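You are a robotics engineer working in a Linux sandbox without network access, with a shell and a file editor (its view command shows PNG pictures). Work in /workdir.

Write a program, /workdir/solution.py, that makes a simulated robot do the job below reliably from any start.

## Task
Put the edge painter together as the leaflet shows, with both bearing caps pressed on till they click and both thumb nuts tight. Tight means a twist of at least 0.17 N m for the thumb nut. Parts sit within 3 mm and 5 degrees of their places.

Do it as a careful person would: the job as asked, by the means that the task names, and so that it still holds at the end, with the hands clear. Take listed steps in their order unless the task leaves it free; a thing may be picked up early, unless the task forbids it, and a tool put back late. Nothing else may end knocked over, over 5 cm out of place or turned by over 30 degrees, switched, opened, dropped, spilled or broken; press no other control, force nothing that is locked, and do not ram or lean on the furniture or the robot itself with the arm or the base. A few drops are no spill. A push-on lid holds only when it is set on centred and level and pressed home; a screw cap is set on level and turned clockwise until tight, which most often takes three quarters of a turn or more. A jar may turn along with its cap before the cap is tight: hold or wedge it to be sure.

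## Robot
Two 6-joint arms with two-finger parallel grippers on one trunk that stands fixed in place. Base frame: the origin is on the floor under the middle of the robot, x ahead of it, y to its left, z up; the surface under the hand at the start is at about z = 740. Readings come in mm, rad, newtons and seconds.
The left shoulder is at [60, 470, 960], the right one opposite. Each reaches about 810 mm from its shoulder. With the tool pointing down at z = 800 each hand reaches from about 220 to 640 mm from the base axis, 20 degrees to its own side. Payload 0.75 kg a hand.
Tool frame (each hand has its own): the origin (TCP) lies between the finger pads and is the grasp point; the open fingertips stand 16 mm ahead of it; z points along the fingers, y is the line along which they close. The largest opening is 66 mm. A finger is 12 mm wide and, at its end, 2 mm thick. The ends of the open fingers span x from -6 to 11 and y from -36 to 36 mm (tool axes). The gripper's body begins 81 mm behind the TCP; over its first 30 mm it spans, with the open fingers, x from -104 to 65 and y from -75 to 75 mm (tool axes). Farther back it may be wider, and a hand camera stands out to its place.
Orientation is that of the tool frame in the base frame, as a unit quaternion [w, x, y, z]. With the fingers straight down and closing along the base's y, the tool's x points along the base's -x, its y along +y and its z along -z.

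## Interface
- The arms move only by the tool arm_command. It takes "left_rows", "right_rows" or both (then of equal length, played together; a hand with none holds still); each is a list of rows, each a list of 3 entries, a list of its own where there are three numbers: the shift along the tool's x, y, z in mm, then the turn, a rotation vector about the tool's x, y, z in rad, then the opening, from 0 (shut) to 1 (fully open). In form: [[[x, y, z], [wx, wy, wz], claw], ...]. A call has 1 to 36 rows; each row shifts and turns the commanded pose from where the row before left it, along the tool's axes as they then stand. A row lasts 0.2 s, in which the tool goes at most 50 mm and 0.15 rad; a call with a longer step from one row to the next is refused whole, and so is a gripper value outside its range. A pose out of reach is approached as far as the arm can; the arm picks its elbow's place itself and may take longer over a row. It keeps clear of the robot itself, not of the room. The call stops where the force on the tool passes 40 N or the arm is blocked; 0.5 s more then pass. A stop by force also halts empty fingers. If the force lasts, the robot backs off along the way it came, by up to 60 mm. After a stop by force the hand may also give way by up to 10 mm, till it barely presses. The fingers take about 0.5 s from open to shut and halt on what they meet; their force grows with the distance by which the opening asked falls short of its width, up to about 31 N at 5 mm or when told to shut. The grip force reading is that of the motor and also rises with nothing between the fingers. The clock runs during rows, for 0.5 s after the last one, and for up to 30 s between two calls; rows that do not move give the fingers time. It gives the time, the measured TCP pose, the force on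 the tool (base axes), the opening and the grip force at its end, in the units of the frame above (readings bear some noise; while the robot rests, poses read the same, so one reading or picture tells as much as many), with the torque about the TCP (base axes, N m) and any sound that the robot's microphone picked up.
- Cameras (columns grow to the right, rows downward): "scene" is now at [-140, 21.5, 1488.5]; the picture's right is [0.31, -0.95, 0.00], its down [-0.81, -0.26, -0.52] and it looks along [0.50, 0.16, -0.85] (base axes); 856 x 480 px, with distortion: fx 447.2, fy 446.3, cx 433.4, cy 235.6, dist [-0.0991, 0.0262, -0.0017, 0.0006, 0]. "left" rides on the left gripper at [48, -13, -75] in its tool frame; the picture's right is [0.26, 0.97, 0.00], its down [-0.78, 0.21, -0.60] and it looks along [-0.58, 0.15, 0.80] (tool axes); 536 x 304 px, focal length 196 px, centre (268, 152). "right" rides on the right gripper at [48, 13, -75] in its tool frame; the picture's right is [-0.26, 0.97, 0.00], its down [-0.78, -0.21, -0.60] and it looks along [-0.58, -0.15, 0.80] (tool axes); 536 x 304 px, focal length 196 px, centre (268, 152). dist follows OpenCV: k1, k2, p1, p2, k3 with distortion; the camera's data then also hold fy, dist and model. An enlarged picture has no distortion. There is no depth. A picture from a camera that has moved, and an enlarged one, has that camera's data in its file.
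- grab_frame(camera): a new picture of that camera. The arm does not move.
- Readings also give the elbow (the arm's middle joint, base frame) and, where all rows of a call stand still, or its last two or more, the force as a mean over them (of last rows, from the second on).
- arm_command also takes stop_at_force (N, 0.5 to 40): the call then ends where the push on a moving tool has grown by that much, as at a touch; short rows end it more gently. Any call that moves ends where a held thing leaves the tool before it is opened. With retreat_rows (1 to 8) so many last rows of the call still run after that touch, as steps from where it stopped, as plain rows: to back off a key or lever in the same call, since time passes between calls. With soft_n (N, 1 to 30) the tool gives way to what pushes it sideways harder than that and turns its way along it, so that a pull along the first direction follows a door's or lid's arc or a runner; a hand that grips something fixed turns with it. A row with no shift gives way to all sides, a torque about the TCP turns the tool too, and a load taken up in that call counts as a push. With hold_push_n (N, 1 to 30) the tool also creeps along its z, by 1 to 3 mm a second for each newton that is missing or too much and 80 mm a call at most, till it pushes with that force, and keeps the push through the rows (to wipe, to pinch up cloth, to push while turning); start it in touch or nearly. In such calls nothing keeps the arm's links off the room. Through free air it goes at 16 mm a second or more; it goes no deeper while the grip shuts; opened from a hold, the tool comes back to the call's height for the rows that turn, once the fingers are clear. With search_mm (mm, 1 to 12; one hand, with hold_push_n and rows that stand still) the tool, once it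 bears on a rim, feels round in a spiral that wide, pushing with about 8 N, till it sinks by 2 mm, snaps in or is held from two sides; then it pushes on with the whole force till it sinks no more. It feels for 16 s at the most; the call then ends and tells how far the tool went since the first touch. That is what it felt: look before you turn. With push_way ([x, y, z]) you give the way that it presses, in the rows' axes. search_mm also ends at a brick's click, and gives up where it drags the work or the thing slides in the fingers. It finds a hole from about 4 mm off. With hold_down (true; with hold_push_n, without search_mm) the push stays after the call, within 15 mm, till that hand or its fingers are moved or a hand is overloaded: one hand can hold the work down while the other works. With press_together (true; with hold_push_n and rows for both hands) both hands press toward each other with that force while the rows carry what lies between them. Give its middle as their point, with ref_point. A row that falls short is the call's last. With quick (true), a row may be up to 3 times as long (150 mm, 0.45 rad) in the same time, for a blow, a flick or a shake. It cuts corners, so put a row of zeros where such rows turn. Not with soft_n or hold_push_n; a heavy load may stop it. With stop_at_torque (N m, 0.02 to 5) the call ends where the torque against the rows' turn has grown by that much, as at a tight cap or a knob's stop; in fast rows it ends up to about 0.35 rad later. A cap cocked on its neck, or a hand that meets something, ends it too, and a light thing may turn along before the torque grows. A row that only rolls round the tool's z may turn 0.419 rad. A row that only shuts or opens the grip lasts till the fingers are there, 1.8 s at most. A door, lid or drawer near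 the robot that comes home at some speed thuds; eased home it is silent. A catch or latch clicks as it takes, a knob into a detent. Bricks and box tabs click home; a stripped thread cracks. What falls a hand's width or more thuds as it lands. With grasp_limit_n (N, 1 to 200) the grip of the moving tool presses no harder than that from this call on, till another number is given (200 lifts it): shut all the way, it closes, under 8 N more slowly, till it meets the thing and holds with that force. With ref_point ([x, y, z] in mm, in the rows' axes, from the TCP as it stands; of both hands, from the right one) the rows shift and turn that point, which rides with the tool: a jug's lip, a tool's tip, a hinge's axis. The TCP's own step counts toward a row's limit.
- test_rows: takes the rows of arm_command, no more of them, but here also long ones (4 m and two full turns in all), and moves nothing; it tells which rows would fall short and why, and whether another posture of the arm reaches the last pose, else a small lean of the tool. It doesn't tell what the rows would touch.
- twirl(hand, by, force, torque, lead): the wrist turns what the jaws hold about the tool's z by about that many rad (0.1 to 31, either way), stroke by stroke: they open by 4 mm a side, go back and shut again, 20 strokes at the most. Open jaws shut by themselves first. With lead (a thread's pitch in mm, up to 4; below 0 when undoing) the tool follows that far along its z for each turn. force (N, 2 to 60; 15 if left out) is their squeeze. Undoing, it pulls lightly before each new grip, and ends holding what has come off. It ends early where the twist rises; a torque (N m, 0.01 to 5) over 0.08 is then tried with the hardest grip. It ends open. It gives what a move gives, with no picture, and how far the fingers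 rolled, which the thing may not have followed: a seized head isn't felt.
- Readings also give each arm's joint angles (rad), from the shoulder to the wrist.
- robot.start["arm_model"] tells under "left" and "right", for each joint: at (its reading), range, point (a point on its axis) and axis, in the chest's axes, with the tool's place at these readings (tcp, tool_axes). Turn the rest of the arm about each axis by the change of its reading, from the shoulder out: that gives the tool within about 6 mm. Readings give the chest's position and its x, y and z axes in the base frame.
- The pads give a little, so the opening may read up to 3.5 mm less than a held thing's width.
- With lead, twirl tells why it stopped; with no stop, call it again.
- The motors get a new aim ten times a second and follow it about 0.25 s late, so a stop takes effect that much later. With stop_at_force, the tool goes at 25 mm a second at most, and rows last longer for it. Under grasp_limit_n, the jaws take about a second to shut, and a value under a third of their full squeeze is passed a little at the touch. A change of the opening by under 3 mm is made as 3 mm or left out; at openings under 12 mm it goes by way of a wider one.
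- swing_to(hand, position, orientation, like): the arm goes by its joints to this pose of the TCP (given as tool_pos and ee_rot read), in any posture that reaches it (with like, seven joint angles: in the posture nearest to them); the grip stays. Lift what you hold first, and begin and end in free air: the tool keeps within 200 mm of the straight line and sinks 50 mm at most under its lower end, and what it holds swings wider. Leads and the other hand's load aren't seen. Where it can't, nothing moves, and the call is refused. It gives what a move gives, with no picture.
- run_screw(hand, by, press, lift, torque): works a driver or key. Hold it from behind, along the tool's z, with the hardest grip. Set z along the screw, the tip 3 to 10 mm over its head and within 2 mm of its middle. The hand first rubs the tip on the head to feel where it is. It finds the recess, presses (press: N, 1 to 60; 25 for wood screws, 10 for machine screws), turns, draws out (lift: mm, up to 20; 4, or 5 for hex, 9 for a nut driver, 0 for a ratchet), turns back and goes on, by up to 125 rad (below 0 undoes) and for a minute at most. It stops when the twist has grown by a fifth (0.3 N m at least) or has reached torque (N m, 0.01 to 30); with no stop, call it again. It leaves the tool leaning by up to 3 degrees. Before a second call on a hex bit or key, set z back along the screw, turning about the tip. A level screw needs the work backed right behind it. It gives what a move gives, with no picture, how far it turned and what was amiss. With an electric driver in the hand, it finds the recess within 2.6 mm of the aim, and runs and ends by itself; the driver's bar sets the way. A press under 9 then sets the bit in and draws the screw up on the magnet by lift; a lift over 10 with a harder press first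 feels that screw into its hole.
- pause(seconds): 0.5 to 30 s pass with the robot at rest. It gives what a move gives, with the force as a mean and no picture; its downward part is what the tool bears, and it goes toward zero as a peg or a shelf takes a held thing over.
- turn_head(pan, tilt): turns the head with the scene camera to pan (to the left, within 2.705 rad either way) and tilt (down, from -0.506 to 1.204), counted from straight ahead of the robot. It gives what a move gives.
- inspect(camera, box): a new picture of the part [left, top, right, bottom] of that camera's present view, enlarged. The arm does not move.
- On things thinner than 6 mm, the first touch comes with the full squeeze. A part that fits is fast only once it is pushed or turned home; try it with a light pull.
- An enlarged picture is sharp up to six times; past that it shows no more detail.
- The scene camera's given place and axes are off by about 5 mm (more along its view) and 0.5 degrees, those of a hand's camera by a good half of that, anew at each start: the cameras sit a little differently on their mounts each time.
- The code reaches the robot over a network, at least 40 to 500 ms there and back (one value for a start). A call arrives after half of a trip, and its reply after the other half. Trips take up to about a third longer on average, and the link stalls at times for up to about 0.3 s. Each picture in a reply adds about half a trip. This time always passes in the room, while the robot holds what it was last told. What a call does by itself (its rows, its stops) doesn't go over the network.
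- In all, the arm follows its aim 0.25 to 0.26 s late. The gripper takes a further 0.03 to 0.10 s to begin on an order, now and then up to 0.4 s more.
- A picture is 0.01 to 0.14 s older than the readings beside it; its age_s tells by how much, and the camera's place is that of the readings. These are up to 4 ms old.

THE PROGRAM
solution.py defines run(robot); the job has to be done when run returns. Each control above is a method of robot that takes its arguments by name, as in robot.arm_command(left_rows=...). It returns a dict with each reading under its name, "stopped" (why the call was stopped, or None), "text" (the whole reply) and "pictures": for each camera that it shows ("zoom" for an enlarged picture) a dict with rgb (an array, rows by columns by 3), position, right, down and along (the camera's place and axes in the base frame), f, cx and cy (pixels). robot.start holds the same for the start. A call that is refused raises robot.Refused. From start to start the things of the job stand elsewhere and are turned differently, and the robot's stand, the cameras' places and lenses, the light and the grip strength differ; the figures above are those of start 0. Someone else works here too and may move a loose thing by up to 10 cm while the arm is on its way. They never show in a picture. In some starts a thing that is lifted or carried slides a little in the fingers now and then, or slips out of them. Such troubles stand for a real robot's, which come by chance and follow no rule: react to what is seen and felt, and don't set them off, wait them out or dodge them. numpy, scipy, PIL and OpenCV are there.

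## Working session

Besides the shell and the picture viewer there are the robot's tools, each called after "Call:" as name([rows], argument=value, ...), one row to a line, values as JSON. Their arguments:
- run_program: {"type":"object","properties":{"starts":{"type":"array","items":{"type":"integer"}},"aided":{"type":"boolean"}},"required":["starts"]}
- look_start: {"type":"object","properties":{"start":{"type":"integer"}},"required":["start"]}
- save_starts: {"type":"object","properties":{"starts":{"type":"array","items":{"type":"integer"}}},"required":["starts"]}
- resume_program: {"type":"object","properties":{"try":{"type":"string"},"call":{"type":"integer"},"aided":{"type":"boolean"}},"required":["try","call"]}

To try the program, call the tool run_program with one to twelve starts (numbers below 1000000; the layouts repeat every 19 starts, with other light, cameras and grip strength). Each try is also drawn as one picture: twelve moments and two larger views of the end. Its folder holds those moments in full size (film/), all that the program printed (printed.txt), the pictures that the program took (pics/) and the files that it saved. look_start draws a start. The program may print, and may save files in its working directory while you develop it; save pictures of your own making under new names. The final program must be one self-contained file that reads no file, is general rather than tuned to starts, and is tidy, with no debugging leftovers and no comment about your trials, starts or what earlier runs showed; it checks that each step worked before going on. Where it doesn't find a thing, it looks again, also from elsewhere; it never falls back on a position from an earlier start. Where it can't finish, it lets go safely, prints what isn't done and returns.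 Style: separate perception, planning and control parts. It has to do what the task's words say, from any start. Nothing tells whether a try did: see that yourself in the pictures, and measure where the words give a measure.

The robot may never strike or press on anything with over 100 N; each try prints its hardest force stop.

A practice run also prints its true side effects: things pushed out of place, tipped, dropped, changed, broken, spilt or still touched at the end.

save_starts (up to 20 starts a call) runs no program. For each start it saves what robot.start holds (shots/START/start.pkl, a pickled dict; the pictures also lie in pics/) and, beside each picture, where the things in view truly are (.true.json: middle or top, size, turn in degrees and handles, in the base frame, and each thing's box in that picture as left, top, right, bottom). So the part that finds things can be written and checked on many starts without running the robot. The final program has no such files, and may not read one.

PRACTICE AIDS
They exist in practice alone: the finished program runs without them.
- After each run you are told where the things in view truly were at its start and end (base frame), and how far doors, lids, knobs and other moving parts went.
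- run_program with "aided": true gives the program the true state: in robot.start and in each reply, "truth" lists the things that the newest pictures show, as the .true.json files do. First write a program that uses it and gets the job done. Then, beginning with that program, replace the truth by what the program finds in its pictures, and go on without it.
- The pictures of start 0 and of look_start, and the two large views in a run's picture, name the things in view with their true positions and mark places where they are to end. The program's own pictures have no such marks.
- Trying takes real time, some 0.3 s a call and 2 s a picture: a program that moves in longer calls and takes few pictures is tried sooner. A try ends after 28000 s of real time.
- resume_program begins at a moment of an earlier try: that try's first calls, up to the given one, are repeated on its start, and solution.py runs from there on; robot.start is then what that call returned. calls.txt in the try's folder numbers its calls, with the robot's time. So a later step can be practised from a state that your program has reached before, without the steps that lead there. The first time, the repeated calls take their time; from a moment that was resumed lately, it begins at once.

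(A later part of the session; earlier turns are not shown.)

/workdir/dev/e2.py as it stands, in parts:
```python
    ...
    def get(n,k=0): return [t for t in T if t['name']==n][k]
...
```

View /workdir/v/a.png

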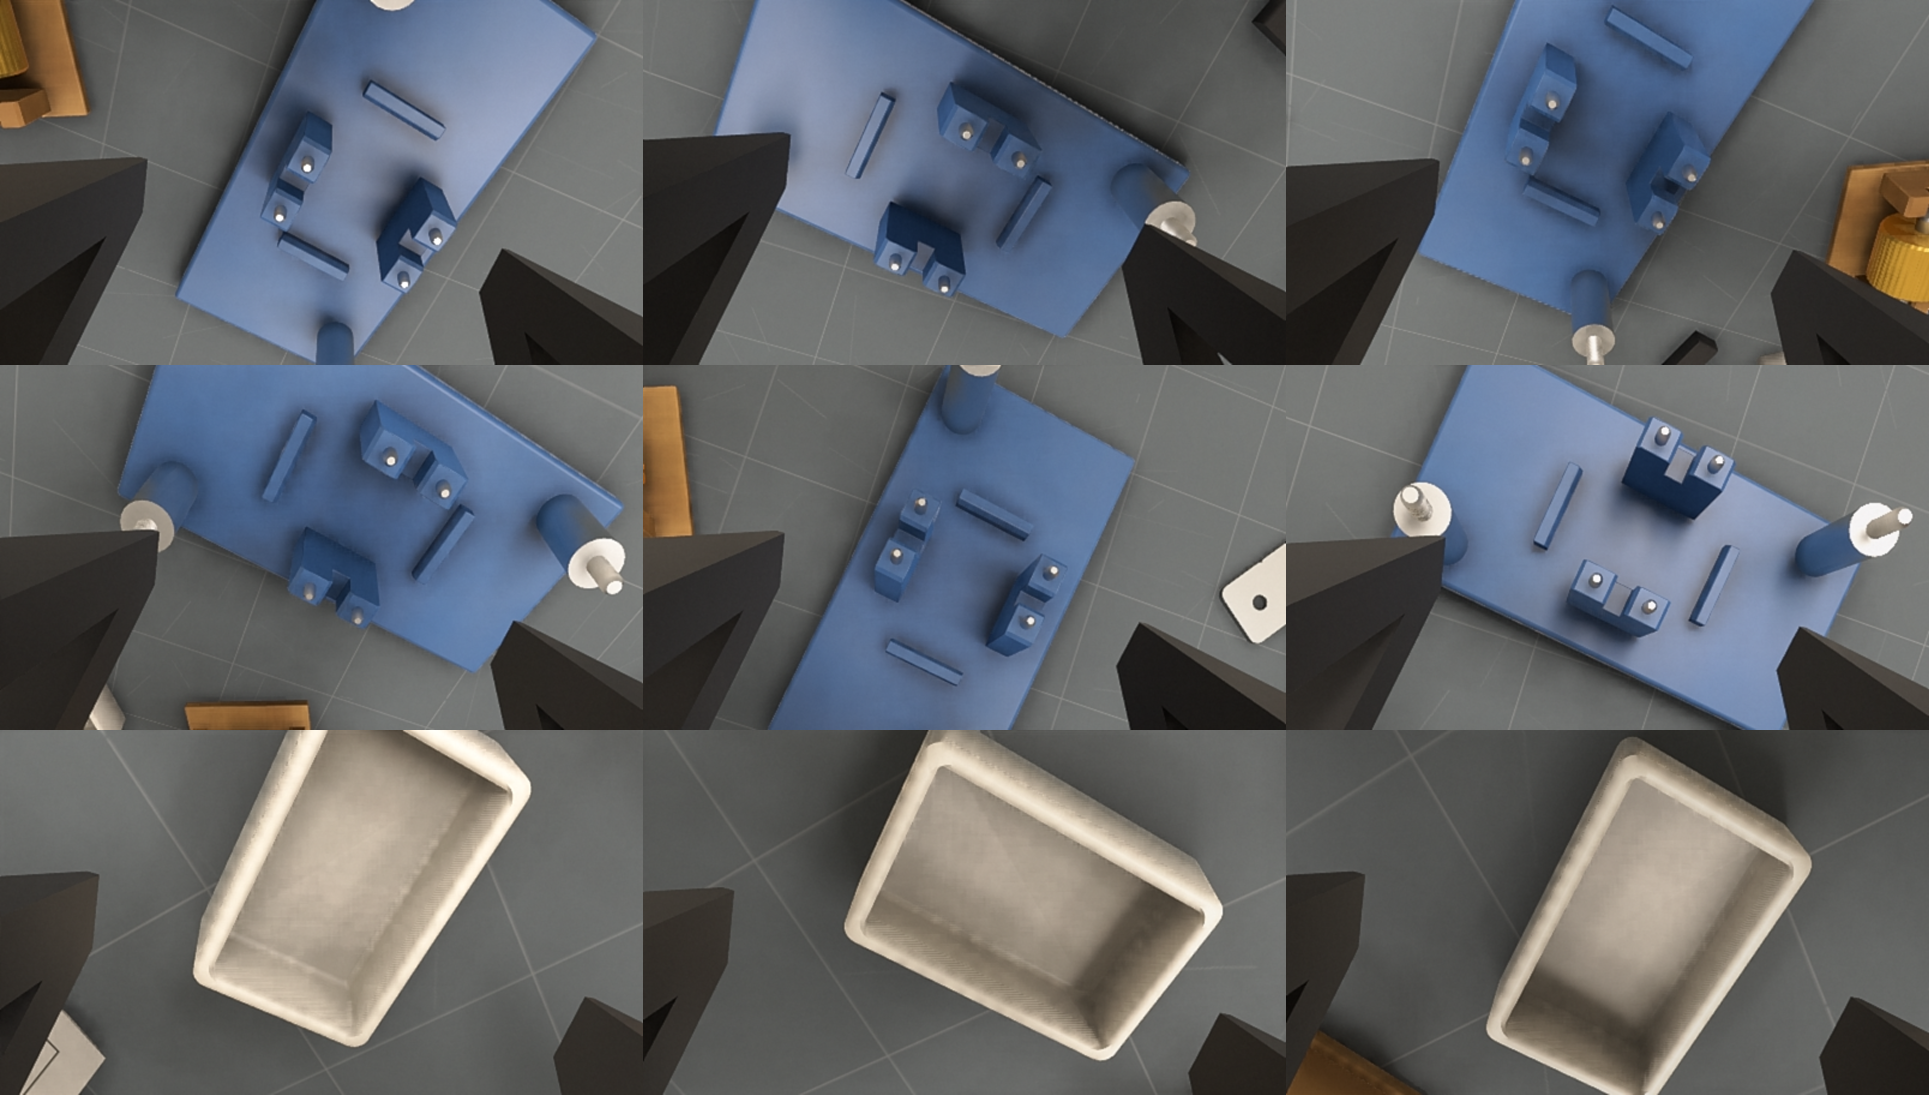

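View /workdir/v/b.png

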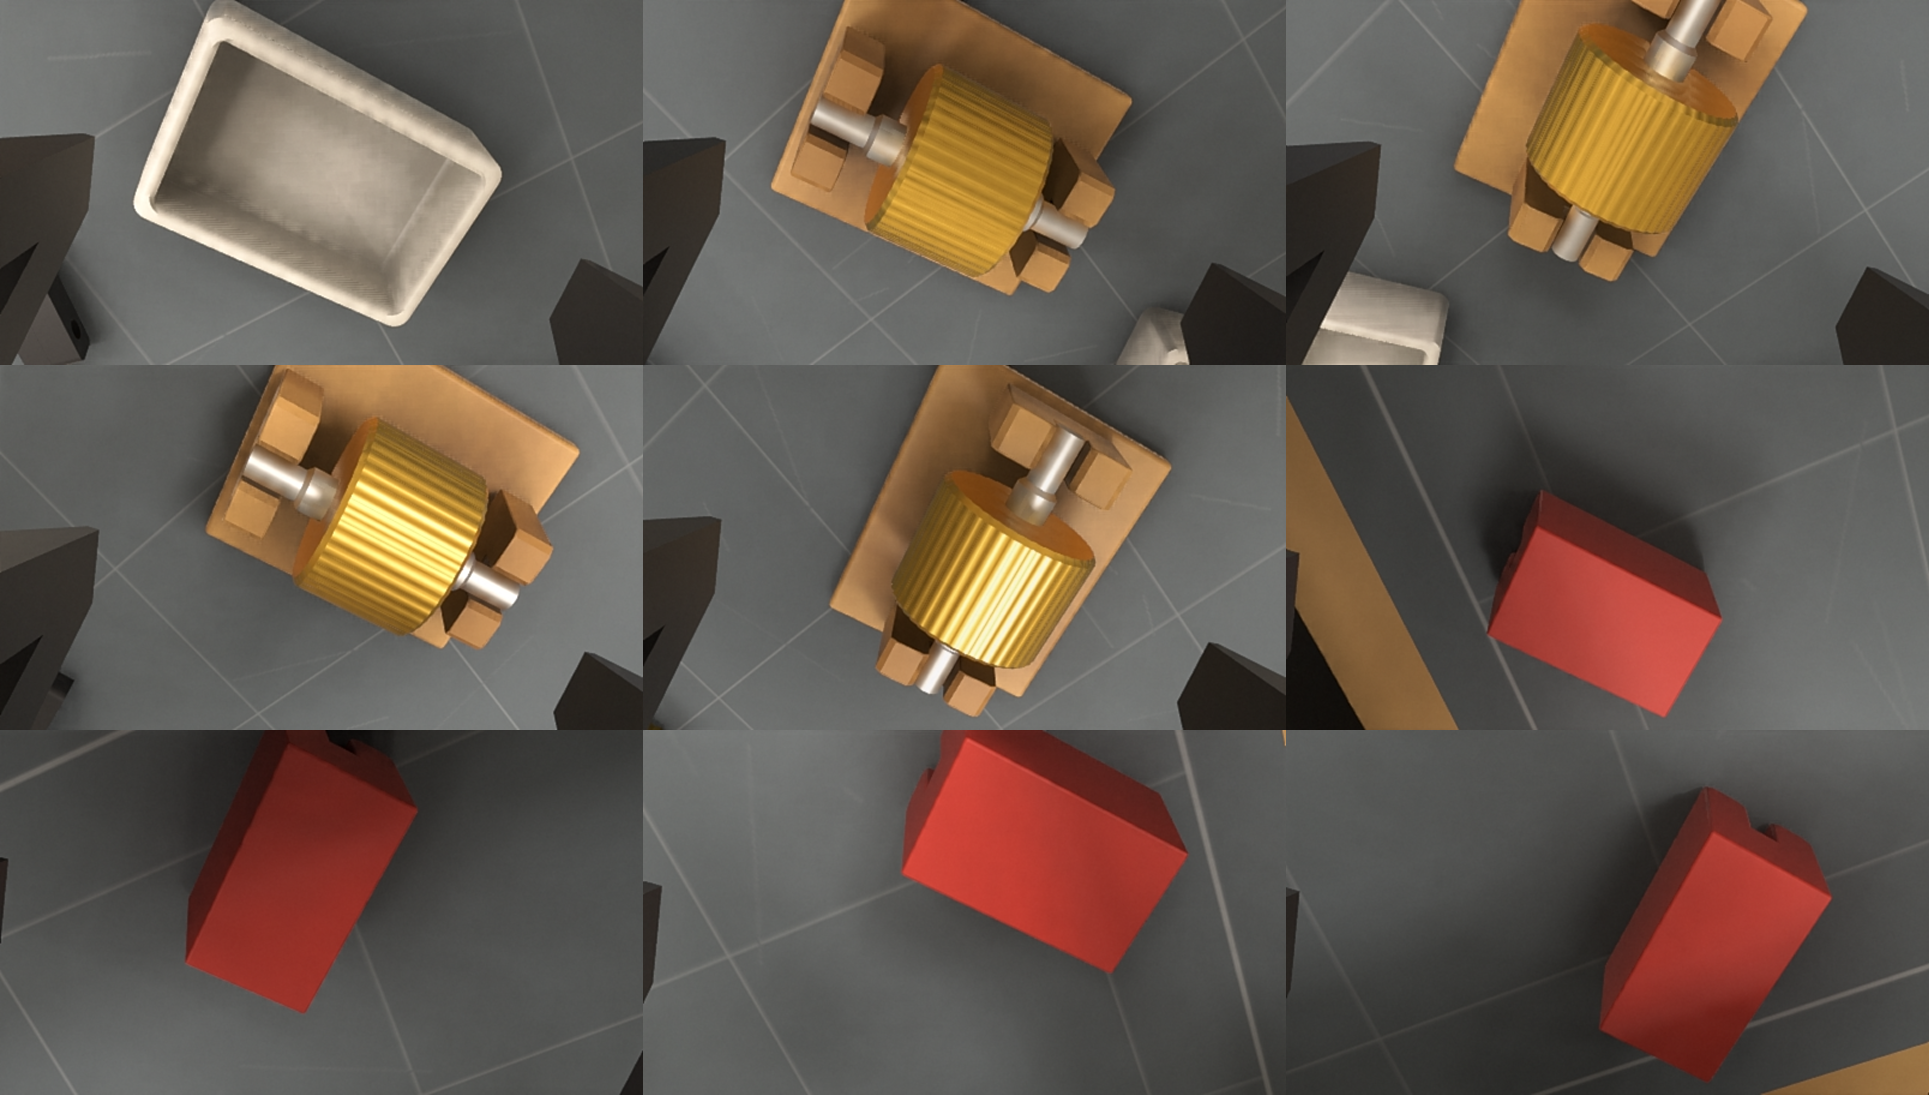

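View /workdir/v/c.png

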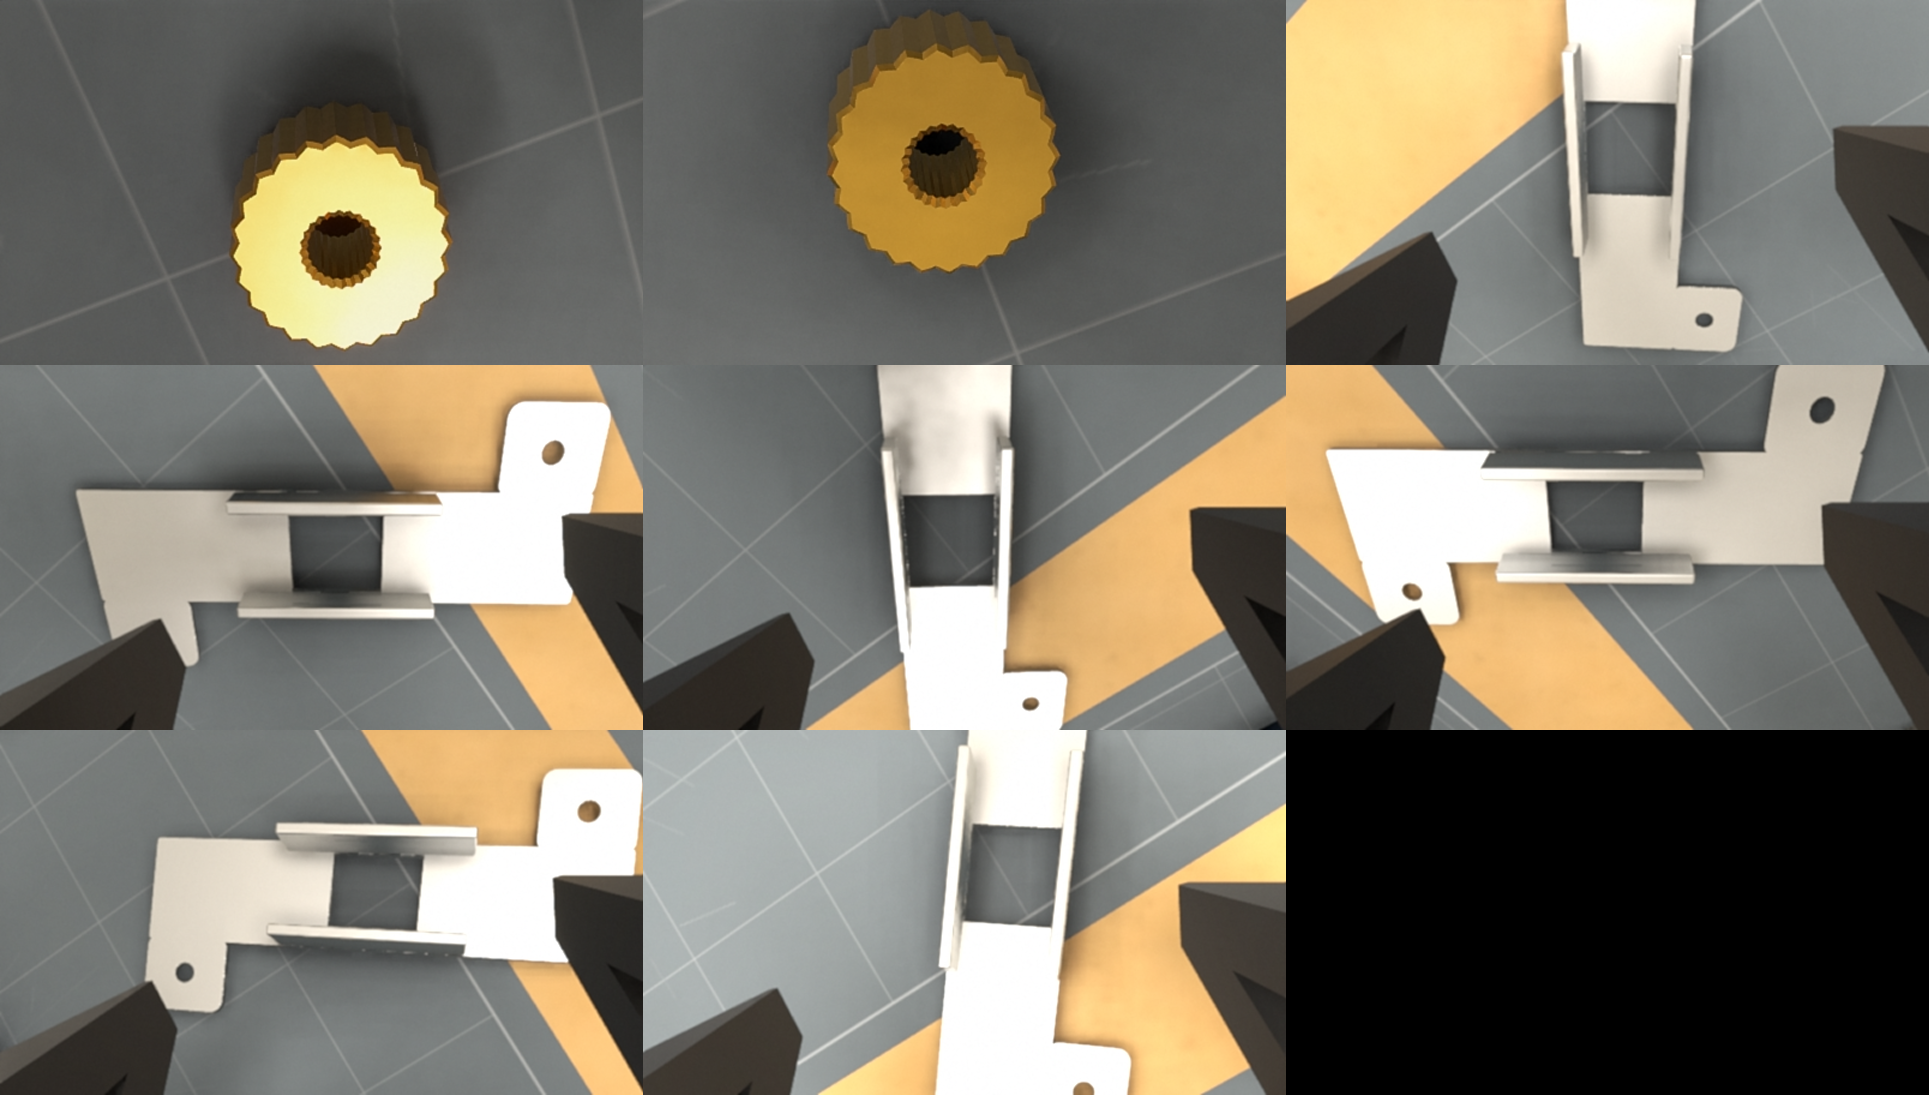

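```bash
cd /workdir; cat > dev/rect.py <<'EOF'
import cv2,json,numpy as np,sys,pickle
def rect(im,c,z,x0,x1,y0,y1,s):
    xs=np.arange(x1,x0,-1/s);ys=np.arange(y1,y0,-1/s)
    X,Y=np.meshgrid(xs,ys,indexing='ij')
    d=np.stack([X,Y,0*X+z],-1)-np.array(c['position'])
    a=d@np.array(c['right'])/(d@np.array(c['along']));b=d@np.array(c['down'])/(d@np.array(c['along']))
    if 'dist' in c:
        k1,k2,p1,p2,k3=c['dist'];r=a*a+b*b;k=1+k1*r+k2*r*r
        a,b=a*k+2*p1*a*b+p2*(r+2*a*a),b*k+p1*(r+2*b*b)+2*p2*a*b
    return cv2.remap(im,(c['cx']-.5+c['f']*a).astype('f4'),(c['cy']-.5+c.get('fy',c['f'])*b).astype('f4'),cv2.INTER_CUBIC)
if __name__=='__main__':
    P='runs/003_start1/pics/'
    out=None
    for n in ['004_scene','005_zoom','015_zoom','016_zoom','017_zoom','018_zoom','019_zoom','020_zoom','021_zoom']:
        im=cv2.imread(P+n+'.png');c=json.load(open(P+n+'.json'))
        r=rect(im,c,740,150,700,-300,500,2)
        if out is None: out=r
        else: m=cv2.erode((r.sum(2)>0).astype('u1'),np.ones((5,5)))>0;out[m]=r[m]
    out=np.clip(out*1.6,0,255).astype('u1')
    for x in range(200,700,50): cv2.putText(out,str(x),(0,(700-x)*2),0,0.5,(0,255,255));cv2.line(out,(0,(700-x)*2),(60,(700-x)*2),(0,255,255))
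    for y in range(-250,500,50): cv2.putText(out,str(y),((500-y)*2,1090),0,0.5,(0,255,255));cv2.line(out,((500-y)*2,1040),((500-y)*2,1100),(0,255,255))
    cv2.imwrite('v/a.png',out)
EOF
python3 dev/rect.py
```

```text
(no output)
```

View /workdir/v/a.png

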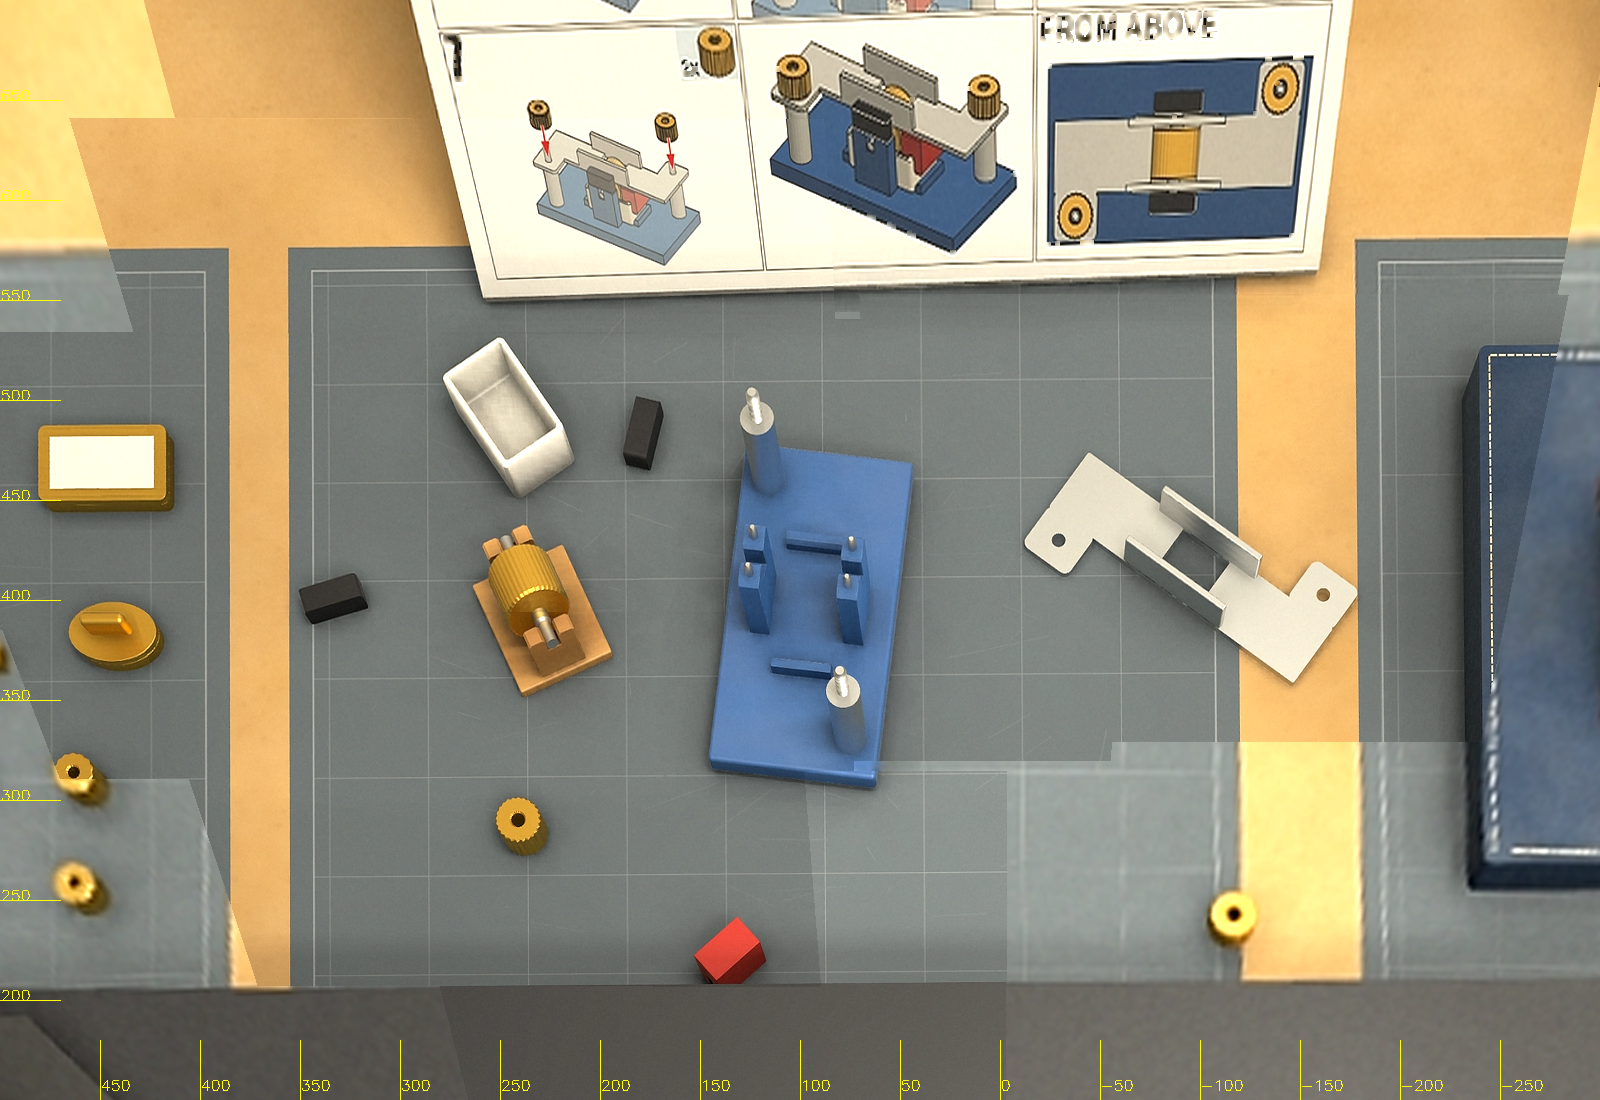

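```bash
cd /workdir; mkdir -p src; cat > src/a_geom.py <<'EOF'
"""Assembles the edge painter with two soft arms that are guided by their hand cameras.

Lengths are in mm and angles in rad; a pose is a 4 x 4 matrix. The file has five parts: geometry,
models of the things, perception, planning and control; the job itself comes last.
"""
import itertools

import cv2
import numpy as np
from scipy.spatial import ConvexHull
from scipy.spatial.transform import Rotation

# ======================================================================== geometry

DEG = np.pi / 180
EX, EY, EZ = np.eye(3)


def rot(vector):
    """Rotation matrix of a rotation vector."""
    return cv2.Rodrigues(np.asarray(vector, float))[0]


def rotvec(matrix):
    return Rotation.from_matrix(matrix[:3, :3]).as_rotvec()


def pose(position=(0, 0, 0), rotation=None):
    result = np.eye(4)
    result[:3, 3] = position
    if rotation is not None:
        result[:3, :3] = rotation
    return result


def turn(axis, angle):
    return pose(rotation=rot(axis * angle))


def shift(x=0.0, y=0.0, z=0.0):
    return pose((x, y, z))


def inv(p):
    return pose(-p[:3, :3].T @ p[:3, 3], p[:3, :3].T)


def apply(p, points):
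    return np.asarray(points, float) @ p[:3, :3].T + p[:3, 3]


def nudged(p, step):
    """The pose shifted by step[:3] and turned about its own origin by step[3:], in outer axes."""
    return pose(p[:3, 3] + step[:3], rot(step[3:]) @ p[:3, :3])


def offset(p, reference):
    """The step for which nudged(reference, step) is p."""
    return np.r_[p[:3, 3] - reference[:3, 3], rotvec(p[:3, :3] @ reference[:3, :3].T)]


def unit(v):
    return v / np.maximum(np.linalg.norm(v, axis=-1, keepdims=True), 1e-9)


def norm(v):
    return float(np.linalg.norm(v))


def wrap(angle, period=2 * np.pi):
    return (angle + period / 2) % period - period / 2


def heading(v):
    return float(np.arctan2(v[1], v[0]))


def angle_between(a, b):
    return float(np.arccos(np.clip(unit(a) @ unit(b), -1, 1)))


def corners(low, high):
    return np.array(list(itertools.product(*zip(low, high))), float)

EOF
cat > src/c_shape.py <<'EOF'

# ======================================================================== models

class Shape:
    """A rigid thing: sample points on its edges, and convex solids that hide what lies behind them.

    An edge sample holds its place, its direction, the normals of the two faces that meet there, the
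    radius by which it is rounded, a weight and a kind.
    """
    EDGE, BARREL, LINE = 0, 1, 2

    def __init__(self, spacing):
        self.spacing = spacing
        self.samples = np.zeros((0, 15))
        self.solids = []

    def _add(self, points, along, first, second, radius, weight, kind):
        block = np.zeros((len(points), 15))
        for k, column in enumerate((points, along, first, second)):
            block[:, 3 * k:3 * k + 3] = column
        block[:, 12:] = radius, weight, kind
        self.samples = np.vstack([self.samples, block])

    def edge(self, a, b, first, second, radius=0.0, weight=1.0, kind=EDGE, trim=0.6):
        a, b = np.asarray(a, float), np.asarray(b, float)
        length = norm(b - a)
        count = max(1, round((length - 2 * trim) / self.spacing))
        along = (b - a) / length
        places = trim + (np.arange(count) + 0.5) / count * (length - 2 * trim)
        inward = radius * (np.asarray(first) + second) / (1 + np.dot(first, second)) if kind == self.EDGE else 0
        self._add(a - inward + places[:, None] * along, along, first, second, radius, weight, kind)

    def ring(self, centre, axis, radius, hole=False, weight=1.0, rounding=0.0):
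        """The rim of a round face that looks along axis, or of a hole in such a face."""
        count = max(10, round(2 * np.pi * radius / self.spacing))
        u = unit(np.cross(axis, EX if abs(axis[0]) < 0.9 else EY))
        angles = np.arange(count)[:, None] * 2 * np.pi / count
        out = np.cos(angles) * u + np.sin(angles) * np.cross(axis, u)
        side = -out if hole else out
        self._add(centre + radius * out - rounding * (side + axis), np.cross(axis, out), axis, side, rounding, weight, self.EDGE)

    def solid(self, points, shrink=0.15):
        planes = np.unique(ConvexHull(points).equations.round(5), axis=0)
        planes[:, 3] += shrink
        self.solids.append(planes)

    def block(self, low, high, shrink=0.15):
        self.solid(corners(low, high), shrink)

    def prism(self, outline, axis, start, end, radius=0.0, weights=(1, 1, 1), corner=0.0):
        """Edges of an outline (anticlockwise about the axis) drawn out from start to end.

        The weights are those of the edges at the start, along the axis and at the end.
        """
        w = np.eye(3)[axis]
        points = np.asarray(outline, float) @ np.eye(3)[[(axis + 1) % 3, (axis + 2) % 3]]
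        following = np.roll(points, -1, 0)
        normals = unit(np.cross(following - points, w))
        for k, (a, b, n) in enumerate(zip(points, following, normals)):
            for level, facing, weight in ((start, -w, weights[0]), (end, w, weights[2])):
                if weight and norm(b - a) > 2 * corner + 1.5:
                    self.edge(a + level * w, b + level * w, facing, n, radius, weight, trim=0.6 + 0.7 * max(corner, radius))
            if weights[1] and np.cross(normals[k - 1], n) @ w > 0:
                self.edge(a + start * w, a + end * w, normals[k - 1], n, max(corner, radius), weights[1], trim=0.6 + radius)

    def box(self, low, high, radius=0.0, weights=(1, 1, 1), corner=0.0):
        outline = [(low[0], low[1]), (high[0], low[1]), (high[0], high[1]), (low[0], high[1])]
        self.prism(outline, 2, low[2], high[2], radius, weights, corner)
        self.block(low, high, 0.15 + 0.45 * max(radius, corner))

    def cylinder(self, start, end, radius, weights=(1, 1, 1), rounding=0.0):
        start, end = np.asarray(start, float), np.asarray(end, float)
        axis = unit(end - start)
        for centre, facing, weight in ((start, -axis, weights[0]), (end, axis, weights[2])):
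            if weight:
                self.ring(centre, facing, radius, weight=weight, rounding=rounding)
        if weights[1]:
            for side in (1, -1):
                self.edge(start, end, 0, 0, side * radius, weights[1], self.BARREL, 0.5 + rounding)
        u = unit(np.cross(axis, EX if abs(axis[0]) < 0.9 else EY))
        rim = np.array([rot(axis * k * np.pi / 6) @ u * radius for k in range(12)])
        self.solid(np.vstack([start + rim, end + rim]), 0.1 + 0.4 * rounding)

    def seen_from(self, eye):
        """Places, directions, weights and kinds of the samples that face the eye, and which are outlines."""
        s = self.samples
        points, along, first, second = s[:, 0:3], s[:, 3:6], s[:, 6:9], s[:, 9:12]
        radius, weight, kind = s[:, 12:13], s[:, 13], s[:, 14]
        sight = unit(eye - points)
        a, b = (first * sight).sum(1), (second * sight).sum(1)
        across = unit(np.cross(along, sight))
        middle = unit(first + second)
        outline = (kind == self.BARREL) | ((kind == self.EDGE) & (np.minimum(a, b) < 0.06))
        sign = np.where((across * middle).sum(1) < 0, -1.0, 1.0)[:, None]
        points = points + radius * np.where(outline[:, None], across * sign, middle)
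        facing = (kind != self.EDGE) | (np.maximum(a, b) > 0.1)
        facing &= np.abs((along * sight).sum(1)) < 0.97
        weight = weight * np.where((kind == self.EDGE) & ~outline, 0.6 / (1 + radius[:, 0]) ** 2, 1.0)
        return points[facing], along[facing], weight[facing], kind[facing], outline[facing]

    def hides(self, points, eye):
        """Whether the solids stand between each point and the eye."""
        hidden = np.zeros(len(points), bool)
        if self.solids and len(points):
            planes = np.vstack(self.solids)
            starts = np.cumsum([0] + [len(s) for s in self.solids[:-1]])
            here = points @ planes[:, :3].T + planes[:, 3]
            there = eye @ planes[:, :3].T + planes[:, 3]
            crossing = here / np.where(np.abs(here - there) < 1e-9, 1e-9, here - there)
            enter = np.where(here > 0, np.where(there > 0, 2.0, crossing), 0.0)
            leave = np.where((here <= 0) & (there > 0), crossing, 1.0)
            hidden = (np.maximum.reduceat(enter, starts, 1) < np.minimum.reduceat(leave, starts, 1)).any(1)
        return hidden

EOF
cat > src/e_fit.py <<'EOF'

# ======================================================================== perception: fitting models to pictures

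class Picture:
    """A picture without distortion, with its lens and the pose that the robot gives for its camera."""

    def __init__(self, data):
        self.rgb = np.asarray(data["rgb"], np.float32)
        self.f = float(data["f"])
        self.centre = np.array([data["cx"], data["cy"]], float) - 0.5
        u, _, v = np.linalg.svd(np.column_stack([data["right"], data["down"], data["along"]]))
        self.camera = pose(data["position"], u @ v)
        self.size = np.array(self.rgb.shape[1::-1])
        if data.get("dist") is not None:
            lens = np.array([[self.f, 0, self.centre[0]], [0, data.get("fy", self.f), self.centre[1]], [0, 0, 1]])
            ideal = lens.copy()
            ideal[1, 1] = self.f
            self.rgb = cv2.undistort(self.rgb, lens, np.asarray(data["dist"], float), None, ideal)
        self.tone = 16 * np.sqrt(cv2.GaussianBlur(self.rgb, (0, 0), 0.6).clip(0) + 4)

    def project(self, points):
        """Pixels of points that are given in the camera's axes."""
        return self.centre + self.f * points[..., :2] / np.maximum(points[..., 2:], 1.0)

    def rays(self, pixels):
        flat = (np.asarray(pixels, float) - self.centre) / self.f
        return np.concatenate([flat, np.ones(flat.shape[:-1] + (1,))], -1)

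    def contains(self, pixels, margin=0):
        return ((pixels >= margin) & (pixels <= self.size - 1 - margin)).all(-1)

    def sample(self, image, pixels):
        grid = pixels.reshape(len(pixels), -1, 2).astype(np.float32)
        values = cv2.remap(image, grid, None, cv2.INTER_LINEAR, borderMode=cv2.BORDER_REPLICATE)
        return values.reshape(pixels.shape[:-1] + image.shape[2:])


class Body:
    """A shape at a pose. With a spread (6 standard deviations along its own axes) a fit may move it."""

    def __init__(self, shape, place, spread=None, visible=True):
        self.shape, self.pose, self.prior, self.visible = shape, place, place, visible
        self.information = None
        if spread is not None:
            axes = np.kron(np.eye(2), place[:3, :3])
            self.information = axes @ np.diag(np.asarray(spread, float) ** -2) @ axes.T
        self.support, self.count, self.covariance = 0.0, 0, None


class Traces:
    """For one picture: the visible edge samples of all bodies, and the edges found across each of them."""
    PEAKS = 5

    def __init__(self, picture, camera, bodies, reach, stride=1):
        self.picture = picture
        to_camera = inv(camera.pose)
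        eyes = [apply(inv(body.pose), camera.pose[:3, 3]) for body in bodies]
        blocks = []
        for index, body in enumerate(bodies):
            if not body.visible or not len(body.shape.samples):
                continue
            points, along, weight, kind, outline = (c[::stride] for c in body.shape.seen_from(eyes[index]))
            seen = apply(to_camera @ body.pose, points)
            keep = np.flatnonzero((seen[:, 2] > 25) & picture.contains(picture.project(seen), 3))
            for other, eye in zip(bodies, eyes):
                keep = keep[~other.shape.hides(apply(inv(other.pose) @ body.pose, points[keep]), eye)]
            pixels = picture.project(seen[keep])
            ahead = picture.project(apply(to_camera @ body.pose, points[keep] + 0.1 * along[keep])) - pixels
            apart = np.linalg.norm(ahead, axis=1) * 10 * body.shape.spacing * stride
            blocks.append(np.column_stack([np.full(len(keep), index), points[keep], pixels, unit(ahead),
                                           weight[keep] * np.clip(apart / 4, 0.2, 1.0), kind[keep], outline[keep]]))
        table = np.vstack(blocks) if blocks else np.zeros((0, 11))
        self.body, self.points, self.pixels = table[:, 0].astype(int), table[:, 1:4], table[:, 4:6]
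        self.along, self.weight = table[:, 6:8], table[:, 8]
        self.across = self.along[:, ::-1] * [1, -1]
        self.line, self.outline = table[:, 9] == Shape.LINE, table[:, 10] > 0
        if len(table) and reach:
            self._search(int(np.ceil(reach)) + 3)

    def _search(self, reach):
        steps = np.arange(-reach, reach + 1.0)
        grid = (self.pixels[:, None, None] + steps[None, :, None, None] * self.across[:, None, None]
                + np.arange(-2.4, 2.5, 1.2)[None, None, :, None] * self.along[:, None, None])
        profile = self.picture.sample(self.picture.tone, grid).mean(2)
        slope = np.linalg.norm(profile[:, 3:-1] - profile[:, 1:-3], axis=2) / 2
        grey = profile.mean(2)
        ridge = 2.5 * (grey[:, 2:-2] - np.maximum(grey[:, 4:], grey[:, :-4]) * 0.5 - (grey[:, 4:] + grey[:, :-4]) * 0.25)
        response = np.where(self.line[:, None], ridge, slope)
        left, mid, right = response[:, :-2], response[:, 1:-1], response[:, 2:]
        height = np.where((mid > left) & (mid >= right), mid.clip(0), 0)
        place = steps[3:-3] + 0.5 * (left - right) / np.minimum(left - 2 * mid + right, -1e-6)
        best = np.argsort(-height, 1)[:, :self.PEAKS + reach // 6]
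        height = np.take_along_axis(height, best, 1)
        self.found = np.take_along_axis(place, best, 1).clip(-reach, reach)
        self.strength = height ** 2 / (height ** 2 + 5.0 ** 2) * np.sqrt(height / (height.max(1, keepdims=True) + 1e-6))

    def linearise(self, camera, bodies):
        """Each sample's shift across its edge since the search, and how that grows as its body or the camera moves."""
        places = np.array([body.pose for body in bodies])[self.body]
        lever = np.einsum("nij,nj->ni", places[:, :3, :3], self.points)
        world = lever + places[:, :3, 3]
        seen = apply(inv(camera.pose), world)
        moved = ((self.picture.project(seen) - self.pixels) * self.across).sum(1)
        depth = np.maximum(seen[:, 2:], 1.0)
        gradient = self.picture.f / depth * np.column_stack([self.across, -(self.across * seen[:, :2] / depth).sum(1)])
        gradient = gradient @ camera.pose[:3, :3].T
        return (moved, np.hstack([gradient, np.cross(lever, gradient)]),
                -np.hstack([gradient, np.cross(world - camera.pose[:3, 3], gradient)]))

    def match(self, moved, blur):
        """The distance from each sample to the edge that suits it, and the trust in that edge."""
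        gaps = self.found - moved[:, None]
        liking = self.strength * np.exp(-0.5 * (gaps / blur) ** 2)
        total = liking.sum(1)
        return (liking * gaps).sum(1) / (total + 1e-9), total / (total + 0.15)


def fit(pictures, camera, bodies, blurs=(5.0, 3.0, 1.8, 1.1)):
    """Moves the camera and the bodies, as far as their spreads allow, till their edges lie on the pictures' edges.

    All pictures come from the same camera pose. Each body is told which share of its edges was found.
    """
    free = [b for b in [camera] + bodies if b.information is not None]
    slot = {id(b): slice(6 * k, 6 * k + 6) for k, b in enumerate(free)}
    traces, normal = [], np.eye(6 * len(free))
    for blur in blurs:
        traces = [Traces(p, camera, bodies, 2.5 * blur + 1, 2 if blur > 2.5 else 1) for p in pictures]
        traces = [t for t in traces if len(t.body)]
        for _ in range(5):
            normal, right = np.zeros((6 * len(free),) * 2), np.zeros(6 * len(free))
            for b in free:
                normal[slot[id(b)], slot[id(b)]] = b.information
                right[slot[id(b)]] = b.information @ offset(b.prior, b.pose)
            for trace in traces:
                moved, by_body, by_camera = trace.linearise(camera, bodies)
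                gap, trust = trace.match(moved, blur)
                jacobian = np.zeros((len(gap), len(right)))
                if id(camera) in slot:
                    jacobian[:, slot[id(camera)]] = by_camera
                for index, b in enumerate(bodies):
                    if id(b) in slot:
                        jacobian[trace.body == index, slot[id(b)]] = by_body[trace.body == index]
                weighted = jacobian * (trust * trace.weight / blur ** 2)[:, None]
                normal += weighted.T @ jacobian
                right += weighted.T @ gap
            step = np.linalg.solve(normal, right)
            for b in free:
                b.pose = nudged(b.pose, 1.3 * step[slot[id(b)]])
    covariance = np.linalg.inv(normal)
    for b in free:
        b.covariance = covariance[slot[id(b)], slot[id(b)]]
    hits, totals, counts = np.zeros((3, len(bodies)))
    for trace in traces:
        trust = trace.match(trace.linearise(camera, bodies)[0], 0.9)[1]
        hits += np.bincount(trace.body, trust * trace.weight, len(bodies))
        totals += np.bincount(trace.body, trace.weight, len(bodies))
        counts += np.bincount(trace.body, minlength=len(bodies))
    for b, hit, total, count in zip(bodies, hits, totals, counts):
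        b.support, b.count = hit / max(total, 1e-6), int(count)
    return traces

EOF
cat > dev/parts0.py <<'EOF'
FRAME_P=dict(L=80,W=42,H=10,pr=1.0,px=14,py0=19,py1=29,ph=38,sw=3.8,sz=29,pinx=9,piny=24,pinr=2,pinh=43,sx=62,sy=28,pilr=8,pilh=50,str=3,sth=65,r0=29,r1=33,rw=14,rh=14,r0b=29,r1b=33)
def frame_shape(p=FRAME_P):
    p=type('P',(),p); s=Shape(2.0)
    s.box((-p.L,-p.W,0),(p.L,p.W,p.H),p.pr,(0.6,1,1))
    for k in (1,-1):
        y0,y1=sorted((k*p.py0,k*p.py1))
        s.prism([(p.H,-p.px),(p.ph,-p.px),(p.ph,-p.sw),(p.sz,-p.sw),(p.sz,p.sw),(p.ph,p.sw),(p.ph,p.px),(p.H,p.px)],1,y0,y1,0.3)
        s.block((-p.px,y0,0),(p.px,y1,p.sz),0.3)
        for j in (1,-1):
            x0,x1=sorted((j*p.sw,j*p.px)); s.block((x0,y0,0),(x1,y1,p.ph),0.3)
            s.cylinder((j*p.pinx,k*p.piny,p.ph),(j*p.pinx,k*p.piny,p.pinh),p.pinr,(0,0.5,0.3),0.6)
        s.cylinder((k*p.sx,k*p.sy,p.H),(k*p.sx,k*p.sy,p.pilh),p.pilr,(0.3,1,1.5))
        s.cylinder((k*p.sx,k*p.sy,p.pilh),(k*p.sx,k*p.sy,p.sth),p.str,(0,1,0.5),1.0)
        x0,x1=(p.r0,p.r1) if k>0 else (-p.r1b,-p.r0b)
        s.box((x0,-p.rw,p.H),(x1,p.rw,p.rh),0.3,(0.3,0.5,1))
    return s
def mat_shape(p=None):
    s=Shape(4.0)
    for k in range(1,8): s.edge((10+50*k,15,0),(10+50*k,465,0),EZ,EZ,kind=Shape.LINE)
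    for k in range(1,10): s.edge((15,10+50*k,0),(365,10+50*k,0),EZ,EZ,kind=Shape.LINE)
    s.prism([(0,0),(380,0),(380,480),(0,480)],2,-1,0,weights=(0,0,1))
    return s
EOF
cat > dev/tools.py <<'EOF'
import json,glob,pickle,os,sys,time
np.set_printoptions(suppress=True,precision=2,linewidth=200)
def load(f):
    f=f.replace('.png','');c=json.load(open(f+'.json'));c['rgb']=cv2.imread(f+'.png')[...,::-1];return Picture(c)
def draw(pic,cam,bodies,scale=2,gain=1.0):
    im=cv2.resize(np.clip(pic.rgb[...,::-1]*gain,0,255).astype('u1'),None,fx=scale,fy=scale,interpolation=cv2.INTER_CUBIC)
    t=Traces(pic,cam,bodies,4)
    if len(t.body):
        gap,tr=t.match(np.zeros(len(t.body)),0.9)
        for p,w in zip(t.pixels,tr):
            cv2.circle(im,tuple(np.round(((p+0.5)*scale-0.5)*16).astype(int)),16,(0,255,0) if w>0.4 else (0,0,255),-1,cv2.LINE_AA,4)
    return im
def tile(ims,out,cols=2):
    h=max(i.shape[0] for i in ims);w=max(i.shape[1] for i in ims);rows=(len(ims)+cols-1)//cols
    M=np.zeros((rows*h,cols*w,3),np.uint8)
    for k,i in enumerate(ims): M[(k//cols)*h:(k//cols)*h+i.shape[0],(k%cols)*w:(k%cols)*w+i.shape[1]]=i
    cv2.imwrite(out,M)
def flat(x,y,yaw,z=740): return pose((x,y,z),rot(EZ*yaw*DEG))
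EOF
cat > dev/t1.py <<'EOF'
P='runs/003_start1/pics/'
F=frame_shape();M=mat_shape()
pics=[load(P+n) for n in ['015_zoom','016_zoom','017_zoom','018_zoom','019_zoom','020_zoom','021_zoom']]
cam=Body(None,pics[0].camera,[5,5,8,.01,.01,.01])
fr=Body(F,flat(400,95,173),[.3,.3,.01,1e-4,1e-4,.005]);mat=Body(M,shift(210,-120,740),[5,5,.01,1e-4,1e-4,1e-4])
t=time.time()
fit(pics[:1],cam,[fr],(20,12,8,5,3))
fit(pics,cam,[fr,mat],(12,8,5,3,2,1.2));print(time.time()-t)
print(offset(cam.pose,cam.prior)*[1,1,1,57,57,57],fr.pose[:3,3],mat.pose[:3,3],fr.support,mat.support)
tile([draw(p,cam,[fr,mat],2) for p in pics[:1]],'v/a.png',1)
EOF
cat > r.sh <<'EOF'
#!/bin/bash
cat "$@" > /tmp/run_$$.py; python3 /tmp/run_$$.py
EOF
chmod +x r.sh; ./r.sh src/a_geom.py src/c_shape.py src/e_fit.py dev/parts0.py dev/tools.py dev/t1.py
```

```text
0.35067200660705566
[ 0.6   3.26  4.17  0.04 -0.42 -0.39] [399.98  94.99 740.  ] [ 214.17 -120.53  740.  ] 0.6396199915969157 0.721226150219746
```

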